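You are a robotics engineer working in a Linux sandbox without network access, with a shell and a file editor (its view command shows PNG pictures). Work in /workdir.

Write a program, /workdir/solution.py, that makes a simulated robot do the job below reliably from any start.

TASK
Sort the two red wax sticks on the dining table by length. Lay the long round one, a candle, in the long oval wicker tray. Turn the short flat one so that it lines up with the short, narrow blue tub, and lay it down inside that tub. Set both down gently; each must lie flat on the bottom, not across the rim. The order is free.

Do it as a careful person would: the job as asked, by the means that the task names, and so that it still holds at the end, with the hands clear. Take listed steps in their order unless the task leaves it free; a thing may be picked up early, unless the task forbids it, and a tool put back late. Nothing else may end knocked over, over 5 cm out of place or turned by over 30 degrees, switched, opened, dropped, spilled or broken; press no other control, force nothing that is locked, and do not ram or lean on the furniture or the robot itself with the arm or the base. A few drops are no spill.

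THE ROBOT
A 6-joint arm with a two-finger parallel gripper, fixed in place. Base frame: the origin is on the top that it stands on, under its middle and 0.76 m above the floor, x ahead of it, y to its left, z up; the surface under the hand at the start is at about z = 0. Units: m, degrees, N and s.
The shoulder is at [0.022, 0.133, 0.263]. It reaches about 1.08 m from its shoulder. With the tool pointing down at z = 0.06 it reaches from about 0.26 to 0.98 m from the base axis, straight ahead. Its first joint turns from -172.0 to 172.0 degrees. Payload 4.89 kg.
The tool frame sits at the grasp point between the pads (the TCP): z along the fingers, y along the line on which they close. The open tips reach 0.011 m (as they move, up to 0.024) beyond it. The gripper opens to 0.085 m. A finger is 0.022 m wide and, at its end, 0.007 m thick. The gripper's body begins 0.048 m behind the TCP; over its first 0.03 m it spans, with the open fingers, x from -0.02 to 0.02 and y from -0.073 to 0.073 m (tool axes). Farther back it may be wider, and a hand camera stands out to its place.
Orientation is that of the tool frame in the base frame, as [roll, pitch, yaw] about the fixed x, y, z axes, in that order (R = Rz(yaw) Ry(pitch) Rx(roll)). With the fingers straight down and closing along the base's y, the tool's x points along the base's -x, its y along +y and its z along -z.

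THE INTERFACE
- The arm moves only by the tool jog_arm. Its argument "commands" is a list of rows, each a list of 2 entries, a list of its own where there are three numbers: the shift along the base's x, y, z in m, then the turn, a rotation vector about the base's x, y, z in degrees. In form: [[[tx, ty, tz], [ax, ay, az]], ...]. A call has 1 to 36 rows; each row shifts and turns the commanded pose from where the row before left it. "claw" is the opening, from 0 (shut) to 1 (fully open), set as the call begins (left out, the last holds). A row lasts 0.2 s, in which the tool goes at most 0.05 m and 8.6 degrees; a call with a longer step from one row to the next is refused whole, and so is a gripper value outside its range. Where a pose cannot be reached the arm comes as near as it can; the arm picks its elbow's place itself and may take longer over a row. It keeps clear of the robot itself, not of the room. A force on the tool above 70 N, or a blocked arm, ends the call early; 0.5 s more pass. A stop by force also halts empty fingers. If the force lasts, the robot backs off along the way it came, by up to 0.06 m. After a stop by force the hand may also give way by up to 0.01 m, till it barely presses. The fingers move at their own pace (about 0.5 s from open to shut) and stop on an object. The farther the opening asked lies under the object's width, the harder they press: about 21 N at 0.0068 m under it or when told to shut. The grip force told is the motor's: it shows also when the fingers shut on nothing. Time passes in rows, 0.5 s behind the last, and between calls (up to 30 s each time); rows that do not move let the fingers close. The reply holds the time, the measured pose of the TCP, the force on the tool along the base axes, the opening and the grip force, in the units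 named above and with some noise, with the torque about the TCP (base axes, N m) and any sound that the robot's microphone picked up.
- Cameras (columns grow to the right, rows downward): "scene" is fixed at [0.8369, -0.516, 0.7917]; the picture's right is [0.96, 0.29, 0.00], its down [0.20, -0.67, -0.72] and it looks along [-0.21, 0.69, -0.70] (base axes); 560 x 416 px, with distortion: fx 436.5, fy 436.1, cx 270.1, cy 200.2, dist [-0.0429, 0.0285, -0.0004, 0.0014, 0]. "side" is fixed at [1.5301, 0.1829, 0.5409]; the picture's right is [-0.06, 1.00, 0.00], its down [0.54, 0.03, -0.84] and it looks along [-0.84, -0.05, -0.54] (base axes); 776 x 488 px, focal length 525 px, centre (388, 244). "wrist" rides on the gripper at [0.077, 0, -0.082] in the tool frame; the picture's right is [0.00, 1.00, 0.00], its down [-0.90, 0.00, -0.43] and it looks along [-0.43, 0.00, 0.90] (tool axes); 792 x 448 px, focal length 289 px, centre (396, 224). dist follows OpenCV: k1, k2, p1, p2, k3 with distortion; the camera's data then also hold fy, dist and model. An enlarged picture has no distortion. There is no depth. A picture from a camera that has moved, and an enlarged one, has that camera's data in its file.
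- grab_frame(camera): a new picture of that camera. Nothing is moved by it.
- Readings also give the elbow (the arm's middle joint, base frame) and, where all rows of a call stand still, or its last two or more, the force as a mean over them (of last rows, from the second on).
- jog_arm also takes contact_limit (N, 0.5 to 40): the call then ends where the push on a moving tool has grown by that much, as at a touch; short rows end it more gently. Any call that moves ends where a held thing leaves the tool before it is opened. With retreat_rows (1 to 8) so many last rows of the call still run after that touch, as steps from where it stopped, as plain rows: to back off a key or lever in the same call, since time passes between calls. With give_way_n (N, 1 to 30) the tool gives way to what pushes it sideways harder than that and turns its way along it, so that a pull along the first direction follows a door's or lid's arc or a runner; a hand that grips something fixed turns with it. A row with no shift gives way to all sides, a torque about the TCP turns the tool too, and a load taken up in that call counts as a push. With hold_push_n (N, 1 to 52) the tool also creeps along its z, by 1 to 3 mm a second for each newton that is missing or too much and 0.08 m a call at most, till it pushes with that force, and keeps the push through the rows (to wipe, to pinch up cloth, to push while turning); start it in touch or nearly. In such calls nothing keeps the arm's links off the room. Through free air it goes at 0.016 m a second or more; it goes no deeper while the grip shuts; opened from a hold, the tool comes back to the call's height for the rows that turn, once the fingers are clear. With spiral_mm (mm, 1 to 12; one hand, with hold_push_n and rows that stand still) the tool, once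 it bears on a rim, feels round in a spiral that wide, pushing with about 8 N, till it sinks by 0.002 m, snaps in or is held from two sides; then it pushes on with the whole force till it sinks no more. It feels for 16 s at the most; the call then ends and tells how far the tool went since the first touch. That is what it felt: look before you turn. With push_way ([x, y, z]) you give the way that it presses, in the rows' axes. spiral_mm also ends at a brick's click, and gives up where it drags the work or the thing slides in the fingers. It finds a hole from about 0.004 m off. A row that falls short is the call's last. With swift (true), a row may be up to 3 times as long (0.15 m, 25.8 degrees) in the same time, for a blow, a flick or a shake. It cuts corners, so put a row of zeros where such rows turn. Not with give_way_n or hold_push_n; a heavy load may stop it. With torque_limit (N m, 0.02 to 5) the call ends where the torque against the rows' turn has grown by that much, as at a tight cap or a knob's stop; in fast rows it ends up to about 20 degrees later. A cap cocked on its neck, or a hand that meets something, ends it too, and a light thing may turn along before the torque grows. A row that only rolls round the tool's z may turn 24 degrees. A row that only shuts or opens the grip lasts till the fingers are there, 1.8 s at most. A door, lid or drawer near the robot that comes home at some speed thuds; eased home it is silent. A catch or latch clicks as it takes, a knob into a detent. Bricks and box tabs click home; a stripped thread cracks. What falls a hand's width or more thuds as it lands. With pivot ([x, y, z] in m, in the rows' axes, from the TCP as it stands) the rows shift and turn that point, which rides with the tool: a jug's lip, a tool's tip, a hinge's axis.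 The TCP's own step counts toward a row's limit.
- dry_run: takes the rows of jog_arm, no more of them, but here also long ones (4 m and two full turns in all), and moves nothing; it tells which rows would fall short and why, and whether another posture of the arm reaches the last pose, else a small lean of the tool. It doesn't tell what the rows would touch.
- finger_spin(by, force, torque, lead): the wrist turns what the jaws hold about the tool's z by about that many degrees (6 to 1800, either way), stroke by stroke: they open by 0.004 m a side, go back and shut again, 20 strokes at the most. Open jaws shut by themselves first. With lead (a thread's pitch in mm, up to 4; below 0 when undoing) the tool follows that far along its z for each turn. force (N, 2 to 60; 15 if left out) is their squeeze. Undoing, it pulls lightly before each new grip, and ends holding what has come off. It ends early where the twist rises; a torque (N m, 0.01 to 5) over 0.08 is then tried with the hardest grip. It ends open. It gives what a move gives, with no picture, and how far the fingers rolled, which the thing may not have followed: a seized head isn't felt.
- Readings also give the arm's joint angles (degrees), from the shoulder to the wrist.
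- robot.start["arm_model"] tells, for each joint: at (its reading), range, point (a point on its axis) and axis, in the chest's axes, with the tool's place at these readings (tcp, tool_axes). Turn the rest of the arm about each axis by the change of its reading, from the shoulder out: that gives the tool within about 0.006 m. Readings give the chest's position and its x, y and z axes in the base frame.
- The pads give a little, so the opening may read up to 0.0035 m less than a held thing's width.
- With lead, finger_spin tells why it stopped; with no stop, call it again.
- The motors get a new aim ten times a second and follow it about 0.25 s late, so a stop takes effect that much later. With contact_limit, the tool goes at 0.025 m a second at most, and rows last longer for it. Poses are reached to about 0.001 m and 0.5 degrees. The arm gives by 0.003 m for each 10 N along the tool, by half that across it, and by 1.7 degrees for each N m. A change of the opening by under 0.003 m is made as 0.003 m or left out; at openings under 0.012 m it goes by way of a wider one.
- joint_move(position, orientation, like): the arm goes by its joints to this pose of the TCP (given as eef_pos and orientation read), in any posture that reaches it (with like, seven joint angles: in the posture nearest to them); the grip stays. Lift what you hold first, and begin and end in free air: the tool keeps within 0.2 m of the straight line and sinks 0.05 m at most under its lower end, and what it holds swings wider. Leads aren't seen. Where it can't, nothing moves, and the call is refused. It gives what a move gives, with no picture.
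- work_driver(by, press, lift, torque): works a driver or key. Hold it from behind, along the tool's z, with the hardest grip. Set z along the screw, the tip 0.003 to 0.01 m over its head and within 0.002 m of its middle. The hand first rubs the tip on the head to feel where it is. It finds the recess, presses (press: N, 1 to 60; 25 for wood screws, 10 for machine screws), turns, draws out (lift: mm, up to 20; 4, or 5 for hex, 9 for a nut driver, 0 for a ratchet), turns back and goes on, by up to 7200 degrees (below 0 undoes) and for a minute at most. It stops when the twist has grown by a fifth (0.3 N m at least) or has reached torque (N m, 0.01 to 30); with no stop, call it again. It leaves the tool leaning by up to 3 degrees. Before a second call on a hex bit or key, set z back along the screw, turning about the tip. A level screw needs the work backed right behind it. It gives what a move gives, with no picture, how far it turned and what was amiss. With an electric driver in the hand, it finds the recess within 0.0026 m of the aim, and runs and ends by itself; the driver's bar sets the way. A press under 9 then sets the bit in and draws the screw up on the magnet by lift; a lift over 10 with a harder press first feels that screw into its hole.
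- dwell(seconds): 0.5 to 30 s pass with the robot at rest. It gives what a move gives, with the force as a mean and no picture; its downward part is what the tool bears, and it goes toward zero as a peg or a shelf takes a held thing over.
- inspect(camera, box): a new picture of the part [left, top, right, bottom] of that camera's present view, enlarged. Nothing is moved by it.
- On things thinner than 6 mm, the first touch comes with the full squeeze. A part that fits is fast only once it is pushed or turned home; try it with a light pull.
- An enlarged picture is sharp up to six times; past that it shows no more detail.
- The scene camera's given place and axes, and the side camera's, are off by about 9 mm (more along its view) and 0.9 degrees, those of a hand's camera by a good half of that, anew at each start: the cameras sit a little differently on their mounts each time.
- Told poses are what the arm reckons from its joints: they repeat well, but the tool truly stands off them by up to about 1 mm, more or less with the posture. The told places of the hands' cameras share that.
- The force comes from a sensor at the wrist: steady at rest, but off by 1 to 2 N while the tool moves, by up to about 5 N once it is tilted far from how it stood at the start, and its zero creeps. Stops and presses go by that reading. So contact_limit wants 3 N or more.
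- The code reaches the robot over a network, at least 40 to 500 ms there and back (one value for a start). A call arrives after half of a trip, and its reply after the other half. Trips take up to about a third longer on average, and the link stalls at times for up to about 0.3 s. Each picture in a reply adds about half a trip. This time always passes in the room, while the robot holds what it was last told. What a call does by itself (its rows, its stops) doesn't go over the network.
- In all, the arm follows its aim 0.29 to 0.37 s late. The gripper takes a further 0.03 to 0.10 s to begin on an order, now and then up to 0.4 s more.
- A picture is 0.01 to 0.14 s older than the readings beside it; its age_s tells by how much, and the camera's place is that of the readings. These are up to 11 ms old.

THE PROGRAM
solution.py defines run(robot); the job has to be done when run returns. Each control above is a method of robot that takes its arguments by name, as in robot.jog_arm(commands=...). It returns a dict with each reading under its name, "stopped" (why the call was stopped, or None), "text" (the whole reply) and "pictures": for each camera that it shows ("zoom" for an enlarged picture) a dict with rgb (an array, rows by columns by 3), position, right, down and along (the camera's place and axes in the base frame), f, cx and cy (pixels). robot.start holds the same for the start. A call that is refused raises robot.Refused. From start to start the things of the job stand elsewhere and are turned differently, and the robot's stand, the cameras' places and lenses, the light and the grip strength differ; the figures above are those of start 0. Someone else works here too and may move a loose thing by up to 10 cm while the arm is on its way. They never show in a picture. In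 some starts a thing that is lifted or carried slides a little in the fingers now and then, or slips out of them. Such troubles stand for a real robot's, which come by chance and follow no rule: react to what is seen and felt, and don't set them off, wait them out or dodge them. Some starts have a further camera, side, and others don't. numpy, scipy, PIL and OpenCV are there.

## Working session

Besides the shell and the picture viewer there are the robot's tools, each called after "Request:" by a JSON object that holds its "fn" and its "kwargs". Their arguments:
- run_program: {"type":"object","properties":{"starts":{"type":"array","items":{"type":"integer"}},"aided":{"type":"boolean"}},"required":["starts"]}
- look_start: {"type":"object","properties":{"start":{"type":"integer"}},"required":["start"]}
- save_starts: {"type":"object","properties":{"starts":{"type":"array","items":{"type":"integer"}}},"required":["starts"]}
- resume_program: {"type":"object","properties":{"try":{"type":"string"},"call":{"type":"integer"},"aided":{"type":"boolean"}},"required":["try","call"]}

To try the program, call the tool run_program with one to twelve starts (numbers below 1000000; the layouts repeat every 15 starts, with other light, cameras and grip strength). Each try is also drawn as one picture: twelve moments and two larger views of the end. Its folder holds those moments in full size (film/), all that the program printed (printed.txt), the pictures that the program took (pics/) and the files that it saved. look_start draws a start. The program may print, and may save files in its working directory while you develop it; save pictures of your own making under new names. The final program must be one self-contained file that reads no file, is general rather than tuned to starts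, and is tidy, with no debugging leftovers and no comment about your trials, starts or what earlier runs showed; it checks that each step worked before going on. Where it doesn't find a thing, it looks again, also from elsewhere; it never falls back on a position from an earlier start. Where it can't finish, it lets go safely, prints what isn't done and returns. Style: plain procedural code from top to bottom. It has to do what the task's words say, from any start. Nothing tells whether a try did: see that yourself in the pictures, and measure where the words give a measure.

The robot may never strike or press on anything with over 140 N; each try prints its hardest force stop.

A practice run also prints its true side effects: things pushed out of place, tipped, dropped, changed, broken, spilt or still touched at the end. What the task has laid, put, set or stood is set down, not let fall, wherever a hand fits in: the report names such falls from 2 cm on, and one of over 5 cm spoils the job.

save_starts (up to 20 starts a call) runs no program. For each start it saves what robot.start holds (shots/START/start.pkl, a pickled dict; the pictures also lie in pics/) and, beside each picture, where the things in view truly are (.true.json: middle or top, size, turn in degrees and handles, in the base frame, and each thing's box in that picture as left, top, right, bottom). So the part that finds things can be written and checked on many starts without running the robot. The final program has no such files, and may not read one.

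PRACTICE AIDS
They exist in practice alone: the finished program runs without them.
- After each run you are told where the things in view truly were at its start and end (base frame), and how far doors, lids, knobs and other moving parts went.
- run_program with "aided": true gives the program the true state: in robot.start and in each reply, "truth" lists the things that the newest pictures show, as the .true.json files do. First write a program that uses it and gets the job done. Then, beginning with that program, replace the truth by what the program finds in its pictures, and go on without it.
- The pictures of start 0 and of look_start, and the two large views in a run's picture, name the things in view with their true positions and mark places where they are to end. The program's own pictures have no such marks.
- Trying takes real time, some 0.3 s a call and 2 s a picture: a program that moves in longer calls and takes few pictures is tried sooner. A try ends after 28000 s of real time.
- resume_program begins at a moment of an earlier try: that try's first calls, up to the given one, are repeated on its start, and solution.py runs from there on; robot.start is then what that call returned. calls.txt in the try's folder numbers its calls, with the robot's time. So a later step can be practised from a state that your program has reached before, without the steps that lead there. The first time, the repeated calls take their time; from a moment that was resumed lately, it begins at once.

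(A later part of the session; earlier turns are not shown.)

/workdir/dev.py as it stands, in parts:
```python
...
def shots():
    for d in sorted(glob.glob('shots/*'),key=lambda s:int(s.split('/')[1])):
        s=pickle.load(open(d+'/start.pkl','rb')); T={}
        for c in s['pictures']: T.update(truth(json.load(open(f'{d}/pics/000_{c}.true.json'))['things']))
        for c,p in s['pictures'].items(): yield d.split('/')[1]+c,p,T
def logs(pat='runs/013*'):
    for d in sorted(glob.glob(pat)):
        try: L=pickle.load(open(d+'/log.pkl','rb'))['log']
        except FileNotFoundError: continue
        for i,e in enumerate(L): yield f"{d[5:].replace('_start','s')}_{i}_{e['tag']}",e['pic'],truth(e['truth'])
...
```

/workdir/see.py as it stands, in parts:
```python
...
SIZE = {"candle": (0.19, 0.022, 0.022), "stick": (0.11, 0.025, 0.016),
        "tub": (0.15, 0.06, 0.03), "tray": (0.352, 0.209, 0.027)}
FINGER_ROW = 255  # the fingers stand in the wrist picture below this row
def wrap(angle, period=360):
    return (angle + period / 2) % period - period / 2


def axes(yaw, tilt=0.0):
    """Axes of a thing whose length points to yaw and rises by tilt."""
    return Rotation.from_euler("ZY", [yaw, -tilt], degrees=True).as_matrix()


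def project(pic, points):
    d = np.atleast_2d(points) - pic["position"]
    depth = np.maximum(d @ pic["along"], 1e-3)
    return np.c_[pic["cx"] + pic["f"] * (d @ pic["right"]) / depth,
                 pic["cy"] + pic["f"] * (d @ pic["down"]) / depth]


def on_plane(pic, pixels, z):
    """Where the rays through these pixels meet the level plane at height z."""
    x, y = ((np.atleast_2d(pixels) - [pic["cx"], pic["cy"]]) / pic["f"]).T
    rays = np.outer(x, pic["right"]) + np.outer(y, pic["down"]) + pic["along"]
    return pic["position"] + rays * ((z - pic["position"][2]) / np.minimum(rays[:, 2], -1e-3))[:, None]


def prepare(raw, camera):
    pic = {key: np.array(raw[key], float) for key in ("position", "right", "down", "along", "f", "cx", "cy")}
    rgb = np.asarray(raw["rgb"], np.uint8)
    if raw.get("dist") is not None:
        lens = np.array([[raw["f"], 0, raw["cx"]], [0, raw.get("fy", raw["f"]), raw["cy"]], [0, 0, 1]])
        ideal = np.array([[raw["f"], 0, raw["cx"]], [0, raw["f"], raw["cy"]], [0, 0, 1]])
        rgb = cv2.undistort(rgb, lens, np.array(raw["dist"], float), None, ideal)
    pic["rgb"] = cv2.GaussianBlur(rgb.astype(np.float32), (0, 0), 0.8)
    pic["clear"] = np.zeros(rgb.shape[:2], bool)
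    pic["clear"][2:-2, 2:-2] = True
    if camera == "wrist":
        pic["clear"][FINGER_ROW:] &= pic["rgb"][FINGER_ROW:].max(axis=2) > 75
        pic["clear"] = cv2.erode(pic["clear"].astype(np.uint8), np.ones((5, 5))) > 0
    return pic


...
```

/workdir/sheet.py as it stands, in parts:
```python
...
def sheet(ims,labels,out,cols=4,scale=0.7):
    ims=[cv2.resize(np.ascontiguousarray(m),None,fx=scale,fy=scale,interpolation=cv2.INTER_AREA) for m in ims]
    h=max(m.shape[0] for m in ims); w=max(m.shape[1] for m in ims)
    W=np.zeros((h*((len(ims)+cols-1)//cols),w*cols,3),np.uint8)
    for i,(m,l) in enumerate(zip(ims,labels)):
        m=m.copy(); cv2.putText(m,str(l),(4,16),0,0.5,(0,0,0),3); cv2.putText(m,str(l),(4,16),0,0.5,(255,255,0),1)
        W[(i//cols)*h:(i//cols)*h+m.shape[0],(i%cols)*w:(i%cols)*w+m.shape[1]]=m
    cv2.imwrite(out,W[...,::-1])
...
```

View /workdir/pics/sheet.png

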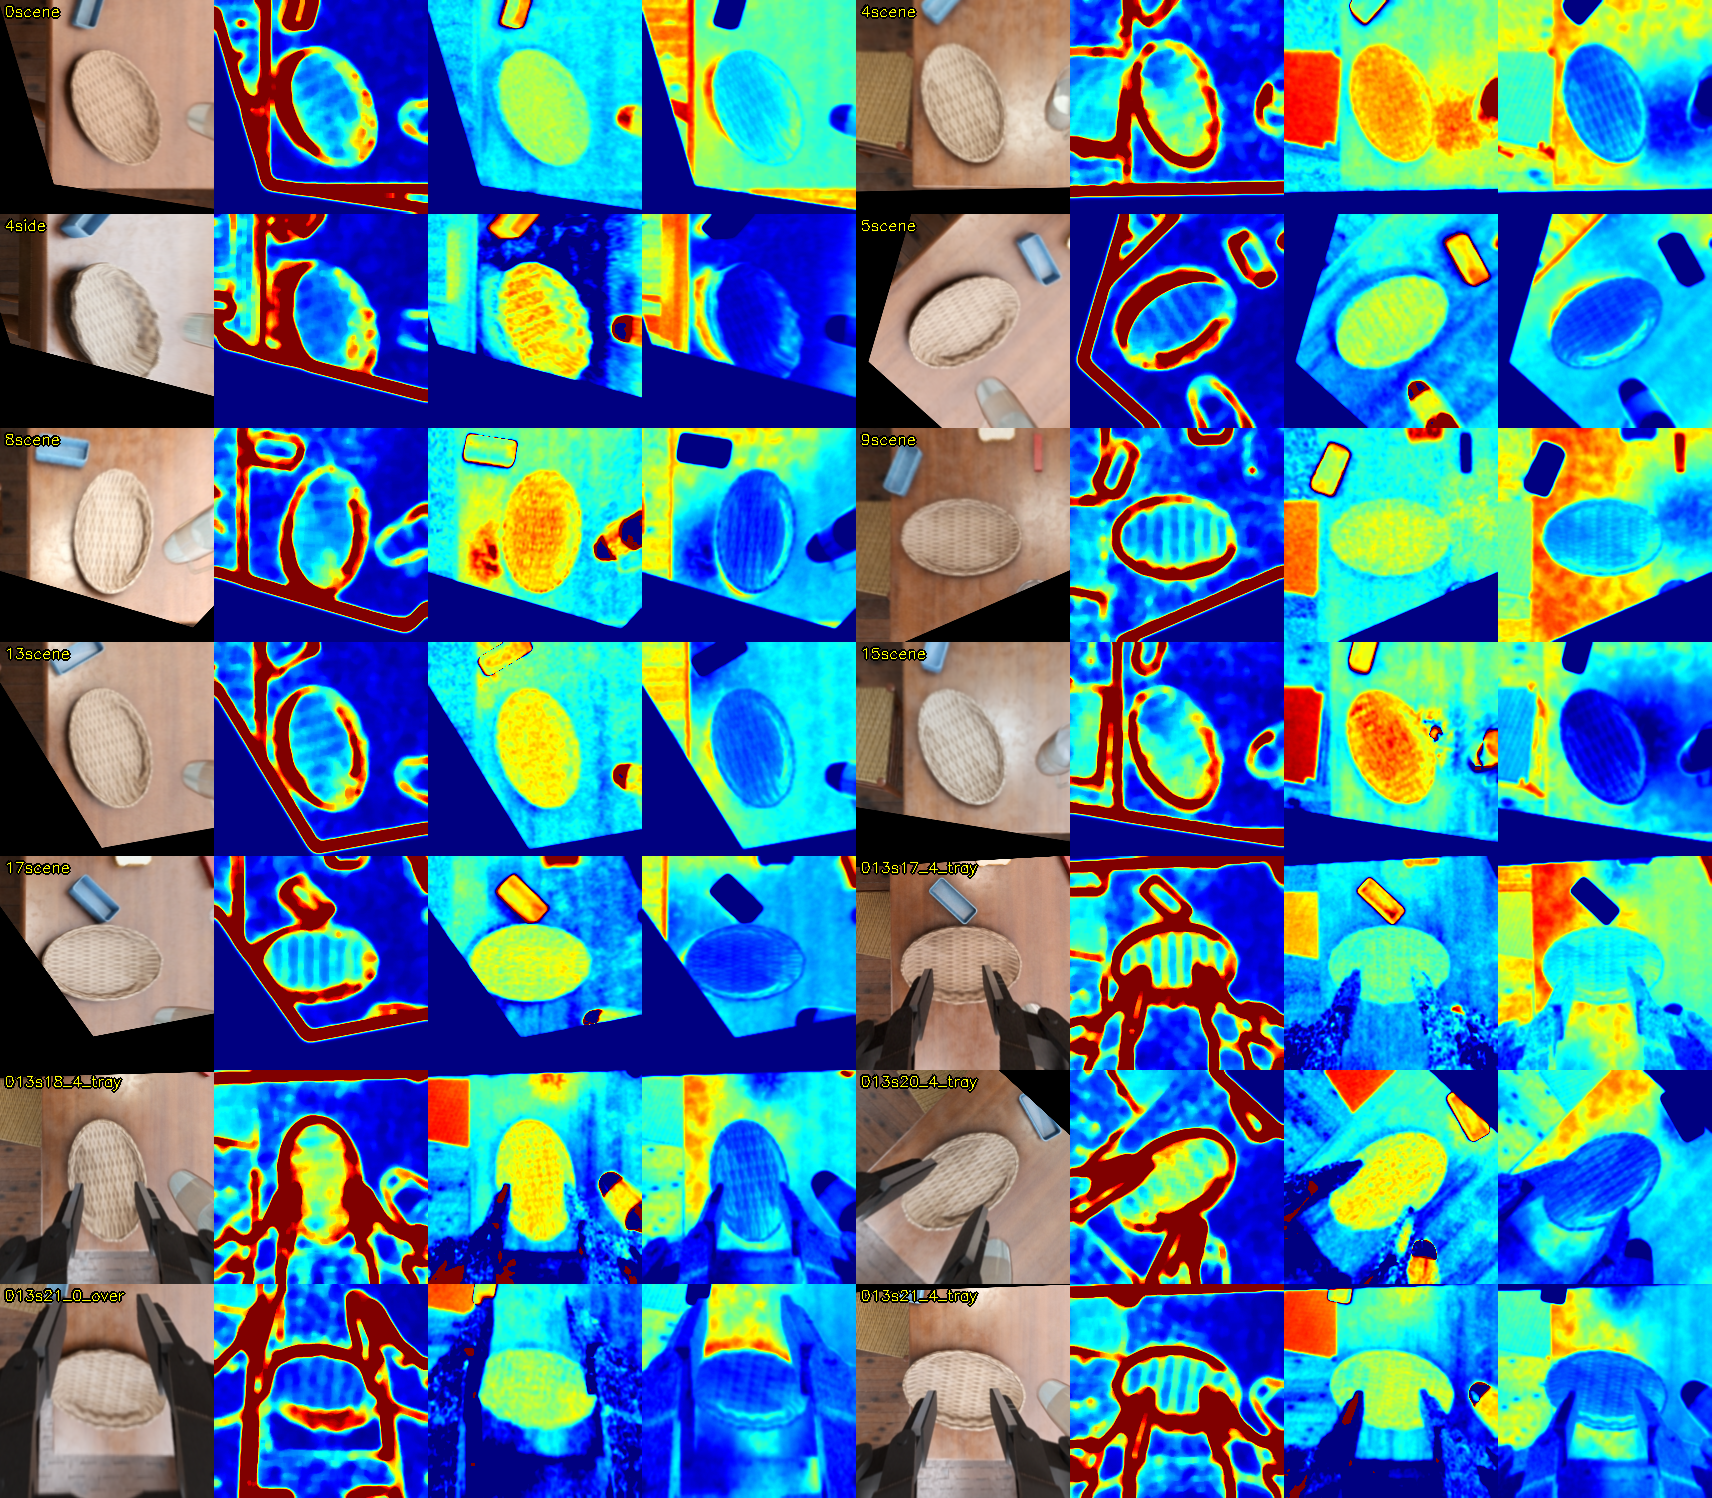

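```bash
cd /workdir && python - <<'E'
s=open('see.py').read()
s=s[:s.index('def prepare')]+'''def sample(image, pixels, outside_value):
    """The image's values at these pixels."""
    u, v = np.round(np.clip(pixels, -1, 1e4)).astype(int).T
    inside = (u >= 0) & (v >= 0) & (u < image.shape[1]) & (v < image.shape[0])
    return np.where(inside, image[v * inside, u * inside], outside_value)


def prepare(raw, camera):
    """A picture without distortion, with the colour masks that the finders use."""
    pic = {key: np.array(raw[key], float) for key in ("position", "right", "down", "along", "f", "cx", "cy")}
    rgb = np.asarray(raw["rgb"], np.uint8)
    if raw.get("dist") is not None:
        lens = np.array([[raw["f"], 0, raw["cx"]], [0, raw.get("fy", raw["f"]), raw["cy"]], [0, 0, 1]])
        ideal = np.array([[raw["f"], 0, raw["cx"]], [0, raw["f"], raw["cy"]], [0, 0, 1]])
        rgb = cv2.undistort(rgb, lens, np.array(raw["dist"], float), None, ideal)
    pic["rgb"] = rgb.astype(np.float32)
    r, g, b = cv2.GaussianBlur(pic["rgb"], (0, 0), 0.8).transpose(2, 0, 1)
    redness = r - g - 3 * np.maximum(g - b, 0)
    share = redness / (r + 30)
    pic["red"] = (redness > 16) & (share > np.maximum(0.11, 0.4 * cv2.dilate(share, np.ones((5, 5))))) & (b < r)
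    pic["blue"] = np.minimum(b - r, 3 * (g - r)) > np.maximum(8, 0.06 * (b + 30))
    clear = np.pad(np.ones((r.shape[0] - 2, r.shape[1] - 2), np.uint8), 1)
    if camera == "wrist":
        clear[FINGER_ROW:] &= np.maximum(r, b)[FINGER_ROW:] > 90
    pic["clear"] = cv2.erode(clear, np.ones((5, 5))) > 0
    r, g, b = cv2.GaussianBlur(pic["rgb"], (0, 0), 1.5).transpose(2, 0, 1)
    pic["hue"] = np.where((r - b > 8) & pic["clear"], 60 * (g - b) / np.maximum(r - b, 8), np.nan)
    return pic


def corners(kind):
    """Points about the thing's middle whose convex hull is the thing."""
    half = np.array(SIZE[kind]) / 2
    turn = np.radians(np.arange(7.5, 360, 15))
    c, s = np.cos(turn), np.sin(turn)
    if kind == "candle":
        return np.vstack([np.c_[0 * c + end, c, s] for end in (-1, 1)]) * half
    radius = 0.008 if kind == "tub" else 0.001
    ring = np.c_[np.sign(c), np.sign(s)] * (half[:2] - radius) + radius * np.c_[c, s]
    return np.vstack([np.c_[ring, 0 * c + z] for z in (-half[2], half[2])])


def silhouette(pic, kind, pose):
    pixels = project(pic, pose[:3] + corners(kind) @ axes(*pose[3:5]).T)
    return pixels[cv2.convexHull(pixels.astype(np.float32), returnPoints=False)[:, 0]]


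def outside(polygon, pixels):
    """Signed distance of pixels from a convex polygon."""
    side = np.roll(polygon, -1, axis=0) - polygon
    normal = np.c_[side[:, 1], -side[:, 0]] / (np.linalg.norm(side, axis=1)[:, None] + 1e-9)
    return (pixels @ normal.T - (polygon * normal).sum(axis=1)).max(axis=1)


def fit_outline(pic, kind, edge, guess, free):
    """The pose near guess whose silhouette lies on the edge pixels; free lets it rise and tilt."""
    slack = np.array([1, 1, 0.02 if free else 1e-4, 300, 15 if free and kind != "tub" else 0.05, 0.7])
    start = np.r_[guess, -0.3]  # the last entry is the mask's spill over the true edge, in pixels

    def misfit(p, soft):
        d = outside(silhouette(pic, kind, p), edge) - p[5]
        return np.r_[np.sqrt(80 / len(edge)) * d / (1 + (d / soft) ** 2) ** 0.4, (p - start) / slack]

    p = start
    for soft in (10, 1):
        p = least_squares(misfit, p, args=(soft,), x_scale=[1e-3, 1e-3, 1e-3, 1, 1, 1], max_nfev=30, ftol=1e-4).x
    return p[:5]


def find_coloured(pic, kind, free=False, level=None):
    """Every patch of the thing's colour and about its size, as (match, pose)."""
    level = SIZE[kind][2] / 2 if level is None else level
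    mask, clear = pic["red"], pic["clear"]
    if kind == "tub":
        mask, clear = pic["blue"], clear & (cv2.dilate(pic["red"].astype(np.uint8), np.ones((7, 7))) == 0)
    found = []
    for contour in cv2.findContours(mask.astype(np.uint8), cv2.RETR_EXTERNAL, cv2.CHAIN_APPROX_NONE)[0]:
        edge = contour[:, 0]
        if cv2.contourArea(contour) < 25:
            continue
        middle, (length, width), yaw = cv2.minAreaRect(on_plane(pic, edge, level)[:, :2].astype(np.float32))
        if length < width:
            length, width, yaw = width, length, yaw + 90
        edge = edge[clear[edge[:, 1], edge[:, 0]]].astype(float)
        if not (0.4 < length / SIZE[kind][0] < 1.9 and 0.4 < width / SIZE[kind][1] < 3.5
                and in_work_area(middle) and len(edge) > 20):
            continue
        pose = fit_outline(pic, kind, edge[::1 + len(edge) // 300], np.array([*middle, level, yaw, 0]), free)
        polygon = silhouette(pic, kind, pose)
        patch, model = np.zeros((2, *mask.shape), np.uint8)
        cv2.drawContours(patch, [contour], 0, 1, -1)
        cv2.fillConvexPoly(model, np.round(np.clip(polygon, -1e4, 1e4) * 16).astype(np.int32), 1, shift=4)
        both, either = (patch & model & mask)[clear].sum(), (patch | model)[clear].sum()
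        if both > 0.3 * cv2.contourArea(polygon.astype(np.float32)):
            found.append((both / either, pose))
    return found


def in_work_area(point):
    point = np.asarray(point)
    r = np.hypot(point[..., 0], point[..., 1])
    return (r > 0.18) & (r < 1.25) & (point[..., 0] > -0.15)


def find_tray(pic):
    """The oval whose rim best parts yellower wicker from redder wood, as [(match, pose)]."""
    turn = np.radians(np.arange(0, 360, 10))
    half = np.array(SIZE["tray"]) / 2

    def hue_at(poses, offset):
        a, b = (half[0] + offset) * np.cos(turn), (half[1] + offset) * np.sin(turn)
        c, s = np.cos(np.radians(poses[:, 2:])), np.sin(np.radians(poses[:, 2:]))
        x, y = poses[:, :1] + c * a - s * b, poses[:, 1:2] + s * a + c * b
        pixels = project(pic, np.c_[x.ravel(), y.ravel(), np.full(x.size, 1.6 * half[2])])
        return sample(pic["hue"], pixels, np.nan).reshape(x.shape)

    def steps(poses, offset):
        inner, outer = hue_at(poses, -offset), hue_at(poses, offset)
        return np.where((inner > 17) & (inner < 39) & (outer < 39), np.tanh((inner - outer) / 6), 0)

    def grid(*ranges):
        return np.stack(np.meshgrid(*ranges), axis=-1).reshape(-1, 3)

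    poses = grid(np.arange(-0.15, 1.25, 0.025), np.arange(-1.25, 1.25, 0.025), np.arange(0, 180, 15))
    hue = sample(pic["hue"], project(pic, poses * [1, 1, 0]), np.nan)
    poses = poses[in_work_area(poses) & ~(hue > 42) & (sample(pic["hue"], project(pic, poses * [1, 1, 0]), -999) != -999)]
    if not len(poses):
        return []
    found = []
    few = np.arange(-3, 4)
    for best in poses[np.argsort(-steps(poses, 0.02).mean(axis=1))[:5]]:
        for shift, swing, offset in ((0.007, 4, 0.012), (0.002, 1.2, 0.007)):
            near = best + grid(few * shift, few * shift, few * swing)
            best = near[steps(near, offset).mean(axis=1).argmax()]
        middle = hue_at(best[None], -0.05)
        wicker = np.mean((middle > 17) & (middle < 39))
        found.append((np.mean(steps(best[None], 0.008) > 0.3) * (wicker > 0.5), np.array([*best[:2], half[2], best[2], 0])))
    return [max(found, key=lambda f: f[0])]
'''
open('see.py','w').write(s)
E
cat > t_tray.py <<'E'
from dev import *; import see, itertools,time
for n,p,T in itertools.chain(shots(),logs()):
    if 'candle_' in n or 'stick_' in n or '_candle' in n or '_stick' in n: continue
    cam='scene' if 'scene' in n else 'side' if 'side' in n else 'wrist'
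    t=time.time(); F=see.find_tray(see.prepare(p,cam)); t=time.time()-t
    if not F: print(n,'none',end='; '); continue
    m,q=F[0]
    if 'tray' in T: e=(q-T['tray'])*1000; print(f"{n} {m:.2f} {e[0]:.0f},{e[1]:.0f},{see.wrap(q[3]-T['tray'][3],180):.0f}",end='; ')
    elif m>0.3: print(f"{n} {m:.2f} ?{q[0]:.2f},{q[1]:.2f}",end='; ')
print(t)
E
python t_tray.py
```

```text
0scene 0.64 21,15,12; 0wrist 0.33 -375,-49,88; 0side 0.69 -30,-27,-10; 1scene 0.64 -18,25,-8; 1wrist 0.44 -385,-189,58; 1side 0.58 26,-73,15; 2scene 0.67 -568,-407,86; 2wrist 0.14 -309,-299,-30; 2side 0.64 5,30,-11; 3scene 0.69 -556,-328,29; 3wrist 0.47 -392,-449,-15; 3side 0.72 -16,15,12; 4scene 0.69 -685,-288,13; 4wrist 0.44 -369,-359,-53; 4side 0.75 -18,31,9; 5scene 0.72 8,-0,-8; 5wrist 0.36 5,16,-2; 5side 0.61 -363,565,-21; 6scene 0.69 -19,25,-10; 6wrist 0.64 25,13,9; 6side 0.67 -35,-27,9; 7scene 0.61 8,7,-1; 7wrist 0.44 -297,-118,61; 7side 0.72 2,-16,12; 8scene 0.69 -647,-457,39; 8wrist 0.50 -379,-534,-52; 8side 0.69 3,-16,7; 9scene 0.69 -617,-309,-52; 9wrist 0.47 -243,-412,48; 9side 0.53 -14,-1,-9; 10scene 0.67 19,-10,10; 10wrist 0.47 -198,-139,-46; 10side 0.67 -23,48,-12; 11scene 0.69 -8,12,-6; 11wrist 0.39 -517,233,-11; 11side 0.69 -7,-1,-4; 12scene 0.69 -420,-230,-84; 12wrist 0.33 10,11,12; 12side 0.64 10,-41,16; 13scene 0.72 14,-0,9; 13wrist 0.42 -465,-92,-44; 13side 0.64 -33,4,-16; 14scene 0.69 -514,-221,14; 14wrist 0.31 -504,193,79; 14side 0.67 -9,27,8; 15scene 0.72 -718,-344,-63; 15wrist 0.31 -400,-9,86; 15side 0.75 -34,40,12; 16scene 0.81 12,-5,-2; 16wrist 0.31 -576,260,-13; 16side 0.61 -356,-294,-81; 17scene 0.78 -6,-12,-5; 17wrist 0.39 -288,206,-42; 17side 0.69 -6,34,-12; 18scene 0.86 -700,-262,7; 18wrist 0.39 -322,-204,12; 18side 0.69 -18,52,13; 19scene 0.64 -784,-233,-12; 19wrist 0.36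 -356,-292,-46; 19side 0.50 -508,186,-24; 013s17_0_over 0.53 -172,-361,39; 013s17_1_tub 0.64 -0,6,6; 013s17_2_tub 0.39 -133,-354,38; 013s17_3_tub 0.67 -7,-10,7; 013s17_4_tray 0.67 -6,-8,0; 013s17_11_tub_hover 0.00 -379,46,68; 013s17_12_tub_open 0.00 -371,-23,-50; 013s17_13_tub_done 0.31 -7,-11,7; 013s17_14_tub_done2 0.75 -4,-7,5; 013s17_21_tray_hover 0.25 162,-27,58; 013s17_22_tray_done 0.25 161,-27,59; 013s17_23_tray_done2 0.69 -9,2,-6; 013s18_0_over 0.64 25,13,-11; 013s18_1_tub 0.56 -10,-12,-5; 013s18_2_tub 0.44 -268,-241,15; 013s18_3_tub 0.00 -384,-371,23; 013s18_4_tray 0.61 -2,7,6; 013s18_15_tub_hover 0.00 -376,60,-53; 013s18_22_tub_hover 0.00 -313,299,46; 013s18_29_tub_hover 0.00 -219,-60,77; 013s18_30_tub_open 0.14 -382,-97,31; 013s18_31_tub_done 0.00 -547,-351,87; 013s18_32_tub_done2 0.56 -12,-13,-5; 013s20_0_over 0.61 -9,1,-12; 013s20_1_tub 0.72 21,4,6; 013s20_2_tub 0.42 -276,46,65; 013s20_3_tub 0.53 17,-36,15; 013s20_4_tray 0.64 10,19,8; 013s20_11_tub_hover 0.00 -340,360,78; 013s20_12_tub_open 0.00 -317,349,-68; 013s20_13_tub_done 0.31 15,17,9; 013s20_14_tub_done2 0.86 8,19,13; 013s20_34_tray_hover 0.36 25,-74,-51; 013s20_54_tray_hover 0.42 21,-75,-58; 013s20_74_tray_hover 0.39 25,-74,-51; 013s20_75_tray_done 0.44 24,-70,-55; 013s20_76_tray_done2 0.61 29,-9,-12; 013s21_0_over 0.50 -344,-324,46; 013s21_1_tub 0.50 -14,-3,12; 013s21_2_tub 0.36 -306,-196,-15; 013s21_3_tub 0.42 -382,-381,-48; 013s21_4_tray 0.61 -16,-3,6; 013s21_11_tub_hover 0.00 -287,-115,-13; 013s21_12_tub_open 0.00 -245,-137,-53; 013s21_13_tub_done 0.00 -259,-151,-37; 013s21_14_tub_done2 0.44 -271,-221,-24; 013s21_34_tray_hover 0.44 18,-1,2; 013s21_54_tray_hover 0.44 20,-4,0; 013s21_74_tray_hover 0.39 18,-3,2; 013s21_75_tray_done 0.47 16,3,4; 013s21_76_tray_done2 0.67 -16,10,-3; 0.05463242530822754
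```

```bash
cd /workdir && python - <<'E'
from dev import *; import see, itertools; from sheet import sheet
ims=[];ls=[]
for n,p,T in itertools.chain(logs()):
    if not(n.endswith('4_tray') or n in('013s17_1_tub','013s20_14_tub_done2')): continue
    pic=see.prepare(p,'wrist'); c=T['tray']; A=see.axes(c[3])
    g=np.arange(-0.24,0.24,0.001); h=np.arange(-0.16,0.16,0.001); X,Y=np.meshgrid(g,h)
    P=np.c_[X.ravel(),Y.ravel(),0*X.ravel()]@A.T+[c[0],c[1],0.022]
    uv=see.project(pic,P).reshape(*X.shape,2).astype('f')
    o=cv2.remap(pic['rgb'],uv,None,cv2.INTER_LINEAR).astype('u1'); H=cv2.remap(np.nan_to_num(pic['hue']).astype('f'),uv,None,cv2.INTER_LINEAR)
    j=np.ascontiguousarray(cv2.applyColorMap(np.clip((H-10)*9,0,255).astype('u1'),cv2.COLORMAP_JET)[...,::-1])
    for m in(o,j): cv2.ellipse(m,(240,160),(176,104),0,0,360,(255,0,255),1); ims.append(m); ls.append(n)
sheet(ims,ls,'pics/sheet.png',4,1)
E
```

```text
(no output)
```

View /workdir/pics/sheet.png

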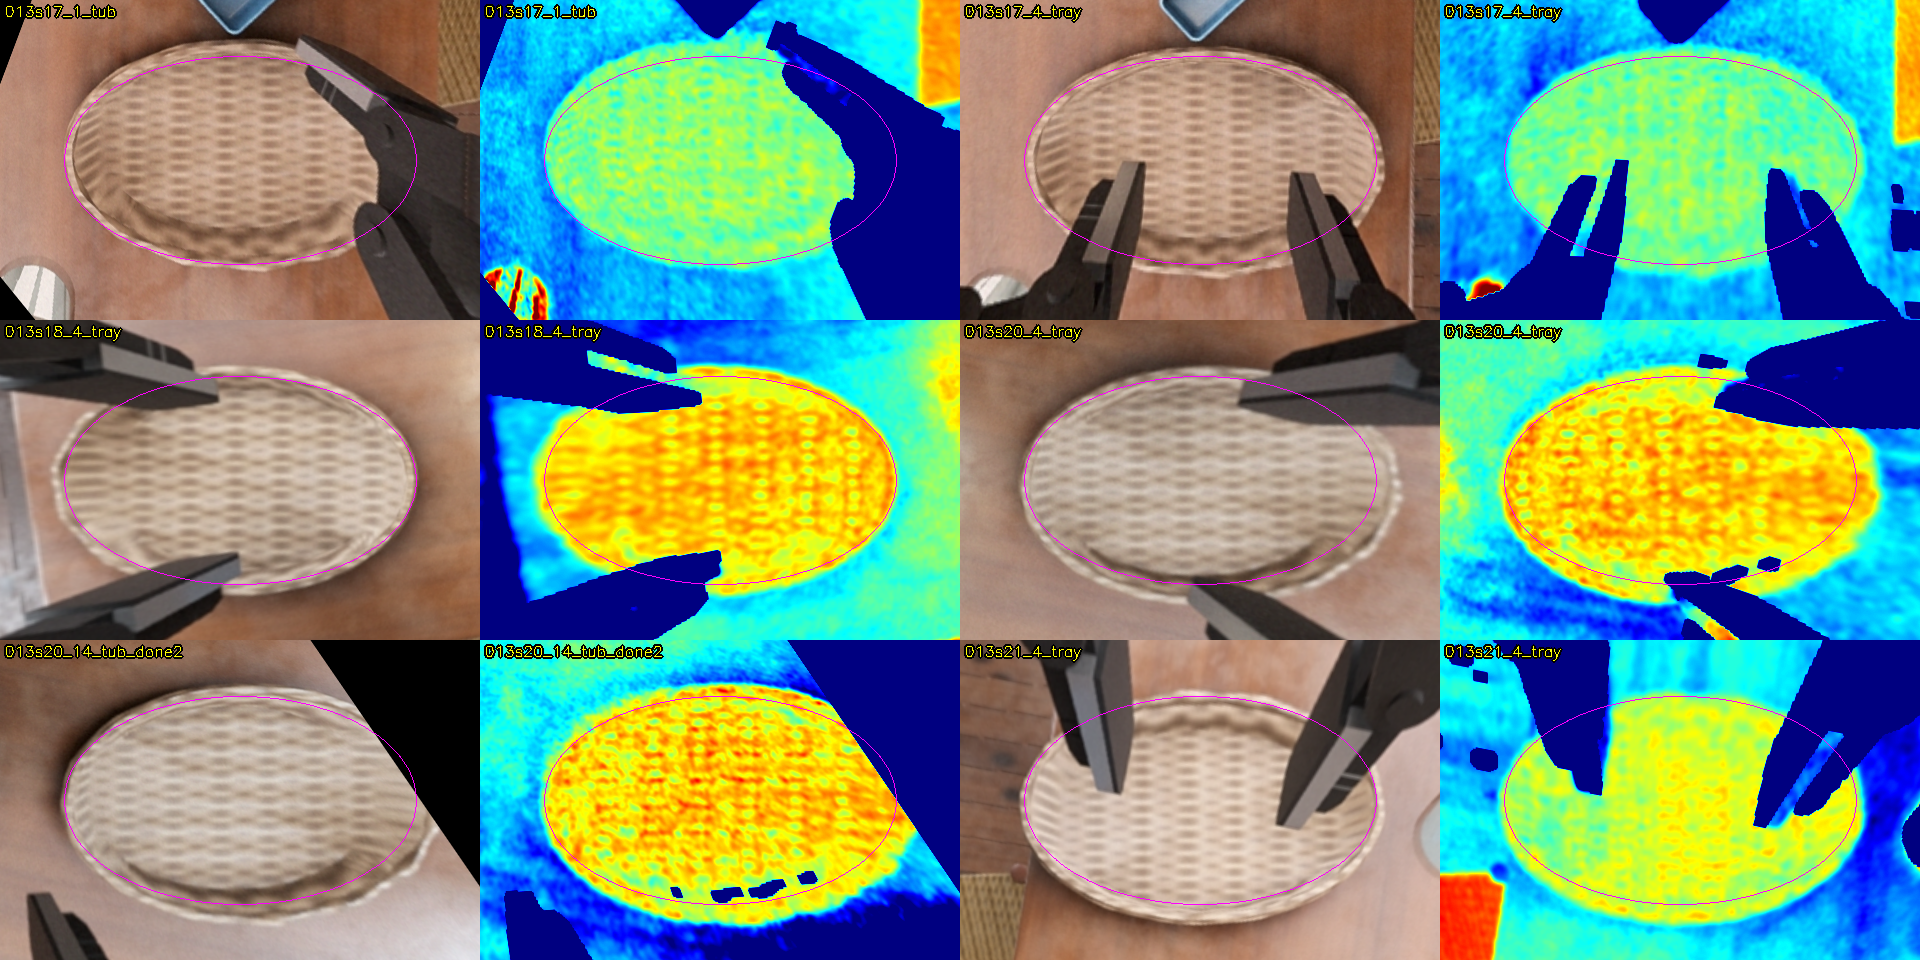

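```bash
cd /workdir && python - <<'E'
from dev import *; import see, itertools
from scipy.optimize import minimize
from scipy.ndimage import map_coordinates
turn=np.radians(np.arange(0,360,3)); res=[]
for n,p,T in itertools.chain(shots(),logs()):
    if not(n.endswith('4_tray') or 'scene' in n) or 'tray' not in T: continue
    pic=see.prepare(p,'wrist' if 'tray' in n else 'scene'); c=T['tray']
    def sc(q,off,z=0.035):
        def h(o):
            P=np.c_[(q[3]+o)*np.cos(turn),(q[4]+o)*np.sin(turn),0*turn]@see.axes(q[2]*300).T+[q[0],q[1],z]
            return map_coordinates(pic['hue'],see.project(pic,P)[:,::-1].T,order=1,cval=np.nan)
        return -np.nan_to_num(np.tanh((h(-off)-h(off))/8)).mean()
    q=np.array([c[0],c[1],c[3]/300,0.18,0.113])
    for off in(0.025,0.012,0.005): q=minimize(sc,q,args=(off,),method='Nelder-Mead',options=dict(initial_simplex=np.vstack([q,q+np.eye(5)*off*0.6]),xatol=2e-4,fatol=1e-3)).x
    v=c[:3]-p['position']; d=v[:2]/np.linalg.norm(v[:2])
    dz=((q[:2]-c[:2])@d)*(-v[2])/np.linalg.norm(v[:2]); res.append([q[3],q[4],dz])
    if 'tray' in n: print(n,(q[3:]*2).round(3),round(dz,3),((q[:2]-c[:2])*1000).round(),round(q[2]*300-c[3],1))
res=np.array(res); print(np.median(res,0),res.std(0))
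E
```

```text
013s17_4_tray [0.346 0.219] -0.012 [-7. -5.] 1.9
013s18_4_tray [0.363 0.222] 0.004 [2. 5.] 3.5
013s20_4_tray [0.366 0.233] 0.002 [3. 2.] 0.1
013s21_4_tray [0.352 0.223] -0.024 [-15.   2.] 0.5
[ 0.17784749  0.11466227 -0.00897246] [0.00774772 0.00405046 0.01860398]
```

```bash
cd /workdir && python - <<'E'
s=open('see.py').read()
s=s.replace('"tray": (0.352, 0.209, 0.027)','"tray": (0.36, 0.229, 0.03)')
s=s[:s.index('def find_tray')]+'''def find_tray(pic):
    """The oval whose rim best parts yellower wicker from redder wood, as [(match, pose)]."""
    turn = np.radians(np.arange(0, 360, 10))
    length, width, height = SIZE["tray"]

    def hue_round(ovals, offset):
        a, b = (length / 2 + offset) * np.cos(turn), (width / 2 + offset) * np.sin(turn)
        c, s = np.cos(np.radians(ovals[:, 2:])), np.sin(np.radians(ovals[:, 2:]))
        x, y = ovals[:, :1] + c * a - s * b, ovals[:, 1:2] + s * a + c * b
        pixels = project(pic, np.c_[x.ravel(), y.ravel(), np.full(x.size, height)])
        return sample(pic["hue"], pixels, np.nan).reshape(x.shape)

    def steps(ovals, offset):
        wood, rim, floor = (hue_round(ovals, d) for d in (offset, -offset, -0.055))
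        alike = (np.abs(rim - floor) < 6) & (rim > 17) & (rim < 39) & (wood < 39)
        return np.where(alike, np.tanh((np.minimum(rim, floor + 2) - wood) / 6), 0)

    def grid(*ranges):
        return np.stack(np.meshgrid(*ranges), axis=-1).reshape(-1, 3)

    ovals = grid(np.arange(-0.15, 1.25, 0.025), np.arange(-1.25, 1.25, 0.025), np.arange(0, 180, 15))
    ovals = ovals[in_work_area(ovals) & sample(pic["clear"] | True, project(pic, ovals * [1, 1, 0]), False)]
    found = []
    few = np.arange(-3, 4)
    for best in ovals[np.argsort(-steps(ovals, 0.02).mean(axis=1))[:4]]:
        for shift, swing, offset in ((0.007, 4, 0.014), (0.003, 1.5, 0.009), (0.001, 0.5, 0.007)):
            near = best + grid(few * shift, few * shift, few * swing)
            best = near[steps(near, offset).mean(axis=1).argmax()]
        found.append((np.mean(steps(best[None], 0.012) > 0.35), np.array([*best[:2], height / 2, best[2], 0])))
    return found
'''
open('see.py','w').write(s)
E
sed -i 's/m,q=F\[0\]/m,q=max(F,key=lambda f:f[0])/' t_tray.py; python t_tray.py | tr ';' '\n' | grep -v "hover\|tub_open\|tray_done " | tr '\n' ';'
```

```text
0scene 1.00 -3,16,-1; 0wrist 0.33 -365,-31,88; 0side 1.00 -12,-6,0; 1scene 0.75 -5,8,-3; 1wrist 0.50 -5,-4,2; 1side 0.72 10,-21,0; 2scene 0.78 -5,-0,-2; 2wrist 0.31 -429,-441,-46; 2side 0.81 4,2,-4; 3scene 0.56 101,-352,44; 3wrist 0.42 -381,-493,-46; 3side 0.94 4,-9,-0; 4scene 0.81 -6,5,-2; 4wrist 0.31 -368,-364,-53; 4side 0.69 -7,2,6; 5scene 1.00 -6,-5,-2; 5wrist 0.39 -9,21,-8; 5side 0.50 -31,21,-68; 6scene 0.81 -2,3,-2; 6wrist 0.72 2,-1,-3; 6side 1.00 -6,-1,-3; 7scene 0.92 3,12,-0; 7wrist 0.42 -15,-8,-3; 7side 1.00 -4,5,2; 8scene 0.89 -4,15,-1; 8wrist 0.42 -361,-534,-44; 8side 0.86 2,-0,2; 9scene 0.92 7,2,2; 9wrist 0.44 -233,-418,50; 9side 0.72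 -11,4,-6; 10scene 0.78 10,-13,5; 10wrist 0.36 -202,-121,-37; 10side 0.72 -14,5,-7; 11scene 0.58 -463,-102,-42; 11wrist 0.39 -13,7,-4; 11side 0.75 -6,-22,-0; 12scene 0.89 21,11,2; 12wrist 0.39 -20,3,0; 12side 0.86 4,7,-0; 13scene 1.00 -6,2,1; 13wrist 0.33 -463,-73,-44; 13side 0.75 -13,13,-3; 14scene 0.64 -506,-208,16; 14wrist 0.28 -397,249,-65; 14side 0.92 -2,3,1; 15scene 0.86 -2,-1,-1; 15wrist 0.31 -527,452,-29; 15side 0.83 -12,18,-0; 16scene 1.00 12,-9,-1; 16wrist 0.22 -604,263,-35; 16side 1.00 -8,-6,-0; 17scene 0.78 -0,-27,1; 17wrist 0.36 -385,174,-56; 17side 0.81 -6,2,-2; 18scene 1.00 3,21,-0; 18wrist 0.36 -351,-152,42; 18side 0.97 -3,22,-1; 19scene 0.92 -3,5,-1; 19wrist 0.33 -351,-304,-48; 19side 0.56 7,-2,3; 013s17_0_over 0.47 -206,-213,16; 013s17_1_tub 0.58 -15,-9,0; 013s17_2_tub 0.31 -111,-333,60; 013s17_3_tub 0.78 -7,-4,-0; 013s17_4_tray 0.75 -4,-5,2; 013s17_13_tub_done 0.31 -6,13,-3; 013s17_14_tub_done2 0.86 -3,-3,2; 013s17_23_tray_done2 0.78 -4,-6,4; 013s18_0_over 0.56 1,3,-3; 013s18_1_tub 0.61 -8,-5,-1; 013s18_2_tub 0.39 -264,-224,16; 013s18_3_tub 0.31 -294,-404,-69; 013s18_4_tray 0.81 -0,1,0; 013s18_31_tub_done 0.06 -191,29,72; 013s18_32_tub_done2 0.47 -5,-7,0; 013s20_0_over 0.53 -407,-83,-30; 013s20_1_tub 0.50 12,-9,-3; 013s20_2_tub 0.31 -443,-75,-58; 013s20_3_tub 0.42 7,-8,6; 013s20_4_tray 0.78 7,1,2; 013s20_13_tub_done 0.22 -3,1,-4; 013s20_14_tub_done2 0.81 1,2,2; 013s20_76_tray_done2 0.72 5,-1,-1; 013s21_0_over 0.44 -348,-210,-14; 013s21_1_tub 0.53 -9,6,4; 013s21_2_tub 0.36 -282,-198,-33; 013s21_3_tub 0.36 -391,-398,-42; 013s21_4_tray 0.78 -13,-0,3; 013s21_13_tub_done 0.25 -247,-145,-40; 013s21_14_tub_done2 0.42 -273,-201,-14; 013s21_76_tray_done2 0.81 -14,6,-3; 0.09350013732910156;
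```

```bash
cd /workdir && python - <<'E'
from dev import *; import see, itertools; from sheet import sheet
ims=[];ls=[]
for n,p,T in shots():
    if n not in('3scene','11scene','14scene','1scene'): continue
    pic=see.prepare(p,'scene'); H=np.nan_to_num(pic['hue'])
    j=np.ascontiguousarray(cv2.applyColorMap(np.clip((H-10)*9,0,255).astype('u1'),cv2.COLORMAP_JET)[...,::-1])
    L=np.log(pic['rgb'].mean(2)+20); band=cv2.GaussianBlur(L,(0,0),0.7)-cv2.GaussianBlur(L,(0,0),2.5)
    tex=cv2.medianBlur(np.clip(np.abs(band)*8000,0,255).astype('u1'),11)
    o=pic['rgb'].astype('u1')
    for m,q in see.find_tray(pic):
        t=np.linspace(0,6.28,40); P=np.c_[0.18*np.cos(t),0.115*np.sin(t),0*t+0.015]@see.axes(q[3]).T+q[:3]
        cv2.polylines(o,[see.project(pic,P).astype(np.int32)],True,(0,255,0))
    ims+=[o,j,cv2.applyColorMap(tex,cv2.COLORMAP_JET)[...,::-1]]; ls+=[n,'','']
sheet(ims,ls,'pics/sheet.png',3,0.9)
E
```

```text
(no output)
```

View /workdir/pics/sheet.png

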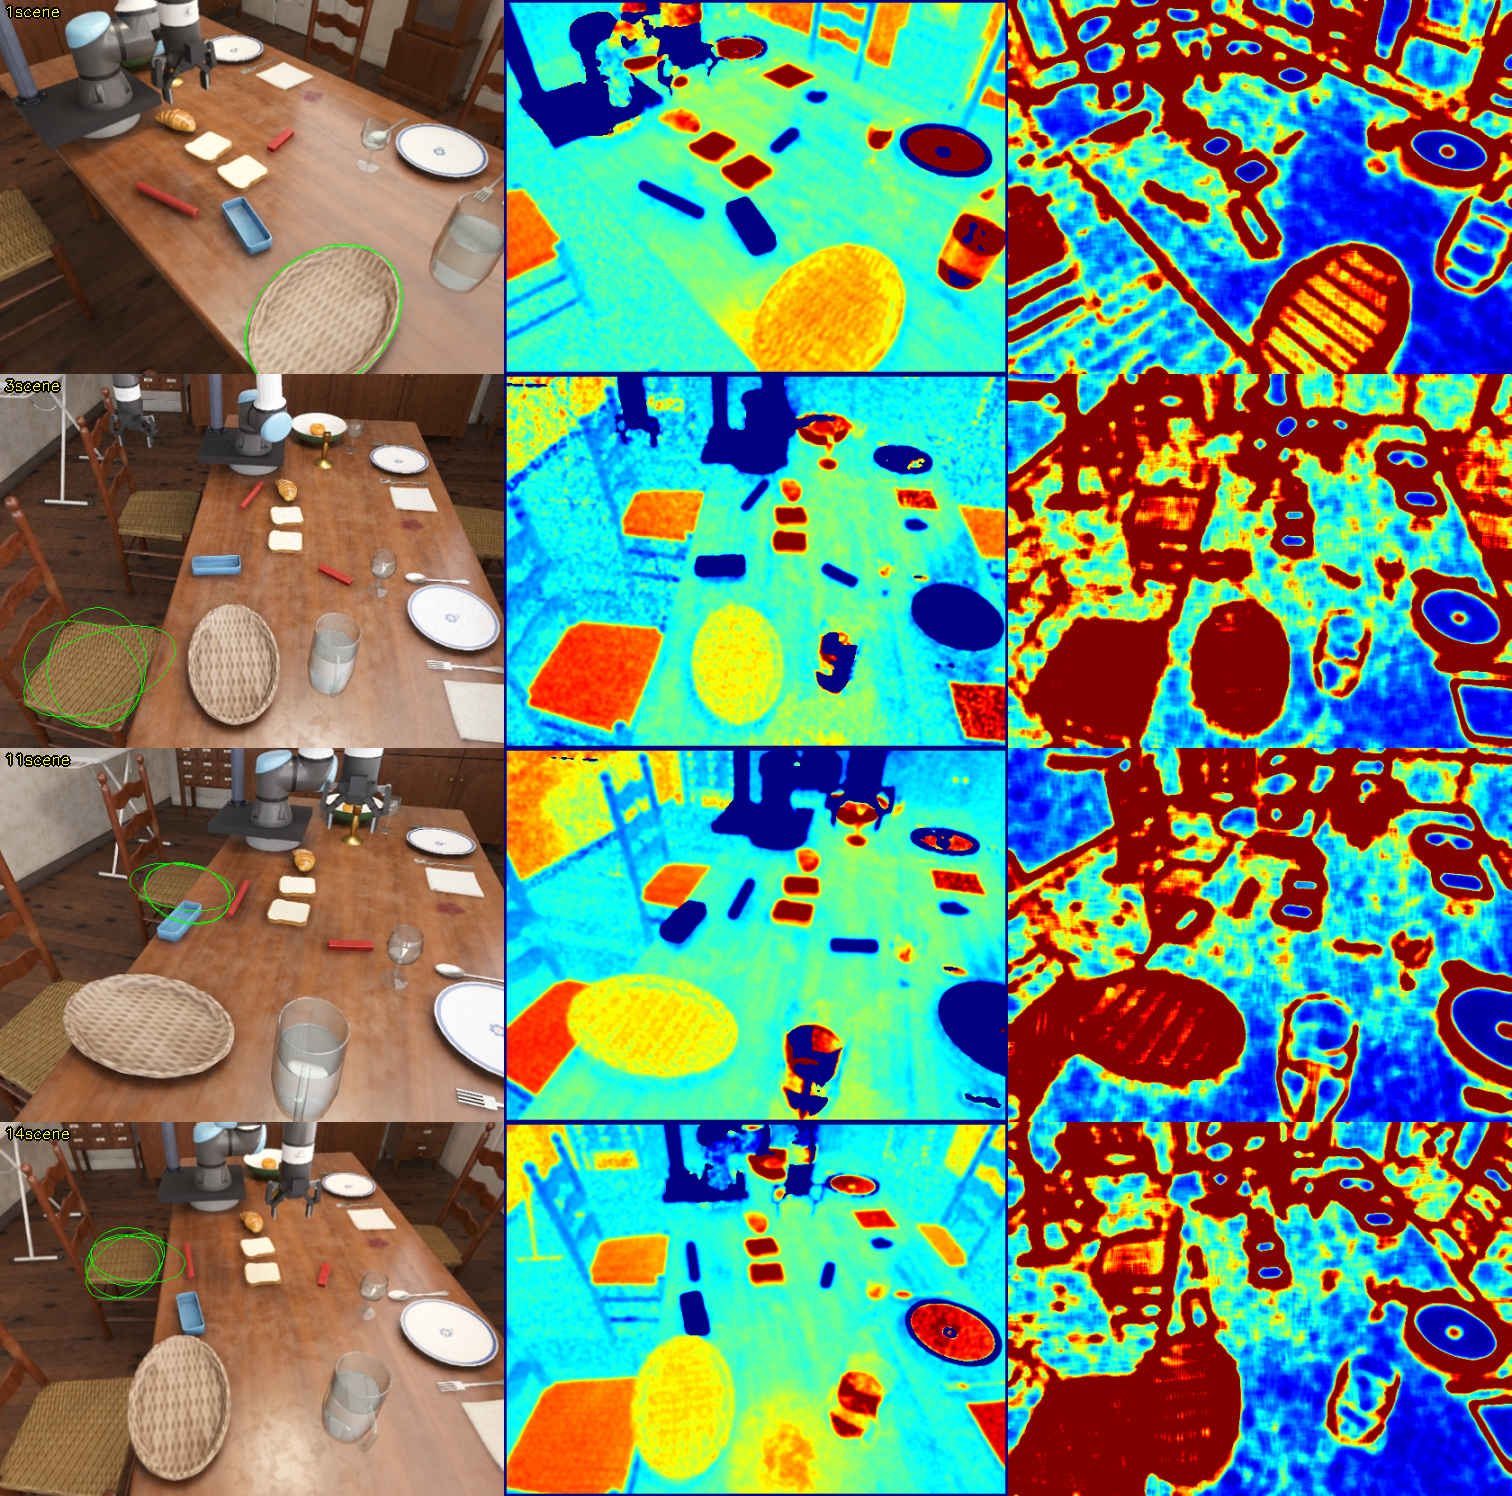

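```bash
cd /workdir && python - <<'E'
s=open('see.py').read()
s=s.replace('''60 * (g - b) / np.maximum(r - b, 8), np.nan)
''','''60 * (g - b) / np.maximum(r - b, 8), np.nan)
    pic["pale"] = (r - b < 0.43 * r) & (r > 70)
''')
s=s[:s.index('def find_tray')]+'''def find_tray(pic):
    """Ovals whose rim parts pale, yellower wicker from redder wood, as (match, pose)."""
    turn = np.radians(np.arange(0, 360, 10))
    length, width, height = SIZE["tray"]
    wicker = np.where(pic["pale"] & (pic["hue"] > 17) & (pic["hue"] < 39), pic["hue"], np.nan)

    def around(image, ovals, offset):
        a, b = (length / 2 + offset) * np.cos(turn), (width / 2 + offset) * np.sin(turn)
        c, s = np.cos(np.radians(ovals[:, 2:])), np.sin(np.radians(ovals[:, 2:]))
        x, y = ovals[:, :1] + c * a - s * b, ovals[:, 1:2] + s * a + c * b
        pixels = project(pic, np.c_[x.ravel(), y.ravel(), np.full(x.size, height)])
        return sample(image, pixels, np.nan).reshape(x.shape)

    def steps(ovals, offset):
        rim = np.minimum(around(wicker, ovals, -offset), around(wicker, ovals, -0.055) + 2)
        return np.nan_to_num(np.tanh((rim - around(pic["hue"], ovals, offset)) / 6)).clip(-0.2)

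    def grid(*ranges):
        return np.stack(np.meshgrid(*ranges), axis=-1).reshape(-1, 3)

    ovals = grid(np.arange(-0.15, 1.25, 0.025), np.arange(-1.25, 1.25, 0.025), np.arange(0, 180, 15))
    ovals = ovals[in_work_area(ovals) & sample(np.ones_like(pic["pale"]), project(pic, ovals * [1, 1, 0]), False)]
    ovals = ovals[np.argsort(-steps(ovals, 0.02).mean(axis=1))]
    few = np.arange(-3, 4)
    found = []
    while len(ovals) and len(found) < 3:
        best = ovals[0]
        for shift, swing, offset in ((0.008, 5, 0.014), (0.003, 2, 0.009), (0.001, 0.7, 0.007)):
            near = best + grid(few * shift, few * shift, few * swing)
            best = near[steps(near, offset).mean(axis=1).argmax()]
        found.append((np.mean(steps(best[None], 0.012) > 0.35), np.array([*best[:2], height / 2, best[2], 0])))
        ovals = ovals[np.linalg.norm(ovals[:, :2] - ovals[0, :2], axis=1) > 0.1]
    return found
'''
open('see.py','w').write(s)
E
python t_tray.py | tr ';' '\n' | grep -v "hover\|tub_open\|tray_done " | tr '\n' ';'
```

```text
0scene 0.97 -2,16,-2; 0wrist 0.19 -506,434,-46; 0side 0.97 -12,-6,1; 1scene 0.72 -7,9,-1; 1wrist 0.50 2,-3,3; 1side 0.75 11,-23,-1; 2scene 0.75 -5,-2,-2; 2wrist 0.25 -430,-428,-60; 2side 0.67 8,-1,-3; 3scene 1.00 30,7,-1; 3wrist 0.39 -460,-372,-83; 3side 0.97 3,-9,-0; 4scene 0.83 -4,6,-2; 4wrist 0.19 -486,-389,29; 4side 0.75 -12,-0,4; 5scene 1.00 -6,-5,-2; 5wrist 0.36 -7,18,-10; 5side 0.53 335,884,-82; 6scene 0.81 -2,3,-2; 6wrist 0.69 3,1,3; 6side 1.00 -5,-2,-2; 7scene 0.92 2,10,0; 7wrist 0.42 -15,-8,-3; 7side 1.00 -4,5,2; 8scene 0.89 -4,14,0; 8wrist 0.42 -462,-513,34; 8side 0.86 3,-1,1; 9scene 0.92 9,-0,3; 9wrist 0.28 -231,-411,63; 9side 0.78 -10,2,-7; 10scene 0.78 11,-17,4; 10wrist 0.33 -24,-10,-8; 10side 0.67 -14,6,-6; 11scene 0.78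 5,6,2; 11wrist 0.36 -13,6,-4; 11side 0.75 -4,-21,-0; 12scene 0.89 20,11,2; 12wrist 0.44 -14,5,4; 12side 0.86 4,6,1; 13scene 1.00 -6,2,1; 13wrist 0.25 -702,372,39; 13side 0.75 -13,13,-3; 14scene 0.47 -1095,670,35; 14wrist 0.36 -239,315,-28; 14side 0.92 -3,4,0; 15scene 0.86 -1,-2,0; 15wrist 0.28 -529,449,-29; 15side 0.81 -13,19,-1; 16scene 1.00 12,-9,-1; 16wrist 0.19 -463,469,-88; 16side 1.00 -8,-5,-0; 17scene 0.78 -1,-27,1; 17wrist 0.22 -381,177,-68; 17side 0.81 -4,1,-2; 18scene 1.00 3,21,1; 18wrist 0.22 -507,127,60; 18side 0.89 -0,25,-2; 19scene 0.92 -3,5,-1; 19wrist 0.25 -519,-7,8; 19side 0.61 2,-3,-1; 013s17_0_over 0.50 -2,-4,3; 013s17_1_tub 0.50 -12,-5,0; 013s17_2_tub 0.36 -16,-14,-1; 013s17_3_tub 0.81 -5,-1,0; 013s17_4_tray 0.75 -3,-5,2; 013s17_13_tub_done 0.31 -6,13,-3; 013s17_14_tub_done2 0.86 -3,-3,1; 013s17_23_tray_done2 0.78 -4,-7,4; 013s18_0_over 0.58 4,3,-7; 013s18_1_tub 0.58 -6,1,5; 013s18_2_tub 0.22 -266,-751,0; 013s18_3_tub 0.33 -100,-52,40; 013s18_4_tray 0.81 -0,2,1; 013s18_31_tub_done 0.06 -238,5,-8; 013s18_32_tub_done2 0.47 -6,-0,5; 013s20_0_over 0.47 -2,3,-4; 013s20_1_tub 0.50 15,-7,-5; 013s20_2_tub 0.28 6,-5,4; 013s20_3_tub 0.44 8,-13,10; 013s20_4_tray 0.75 7,-0,2; 013s20_13_tub_done 0.22 -7,4,-4; 013s20_14_tub_done2 0.81 2,1,3; 013s20_76_tray_done2 0.72 4,-0,-1; 013s21_0_over 0.44 -19,28,13; 013s21_1_tub 0.53 -10,6,4; 013s21_2_tub 0.28 -29,8,-9; 013s21_3_tub 0.17 -18,-31,16; 013s21_4_tray 0.81 -14,1,3; 013s21_13_tub_done 0.11 -353,-164,-21; 013s21_14_tub_done2 0.31 -19,2,1; 013s21_76_tray_done2 0.75 -12,5,-2; 0.1547691822052002;
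```

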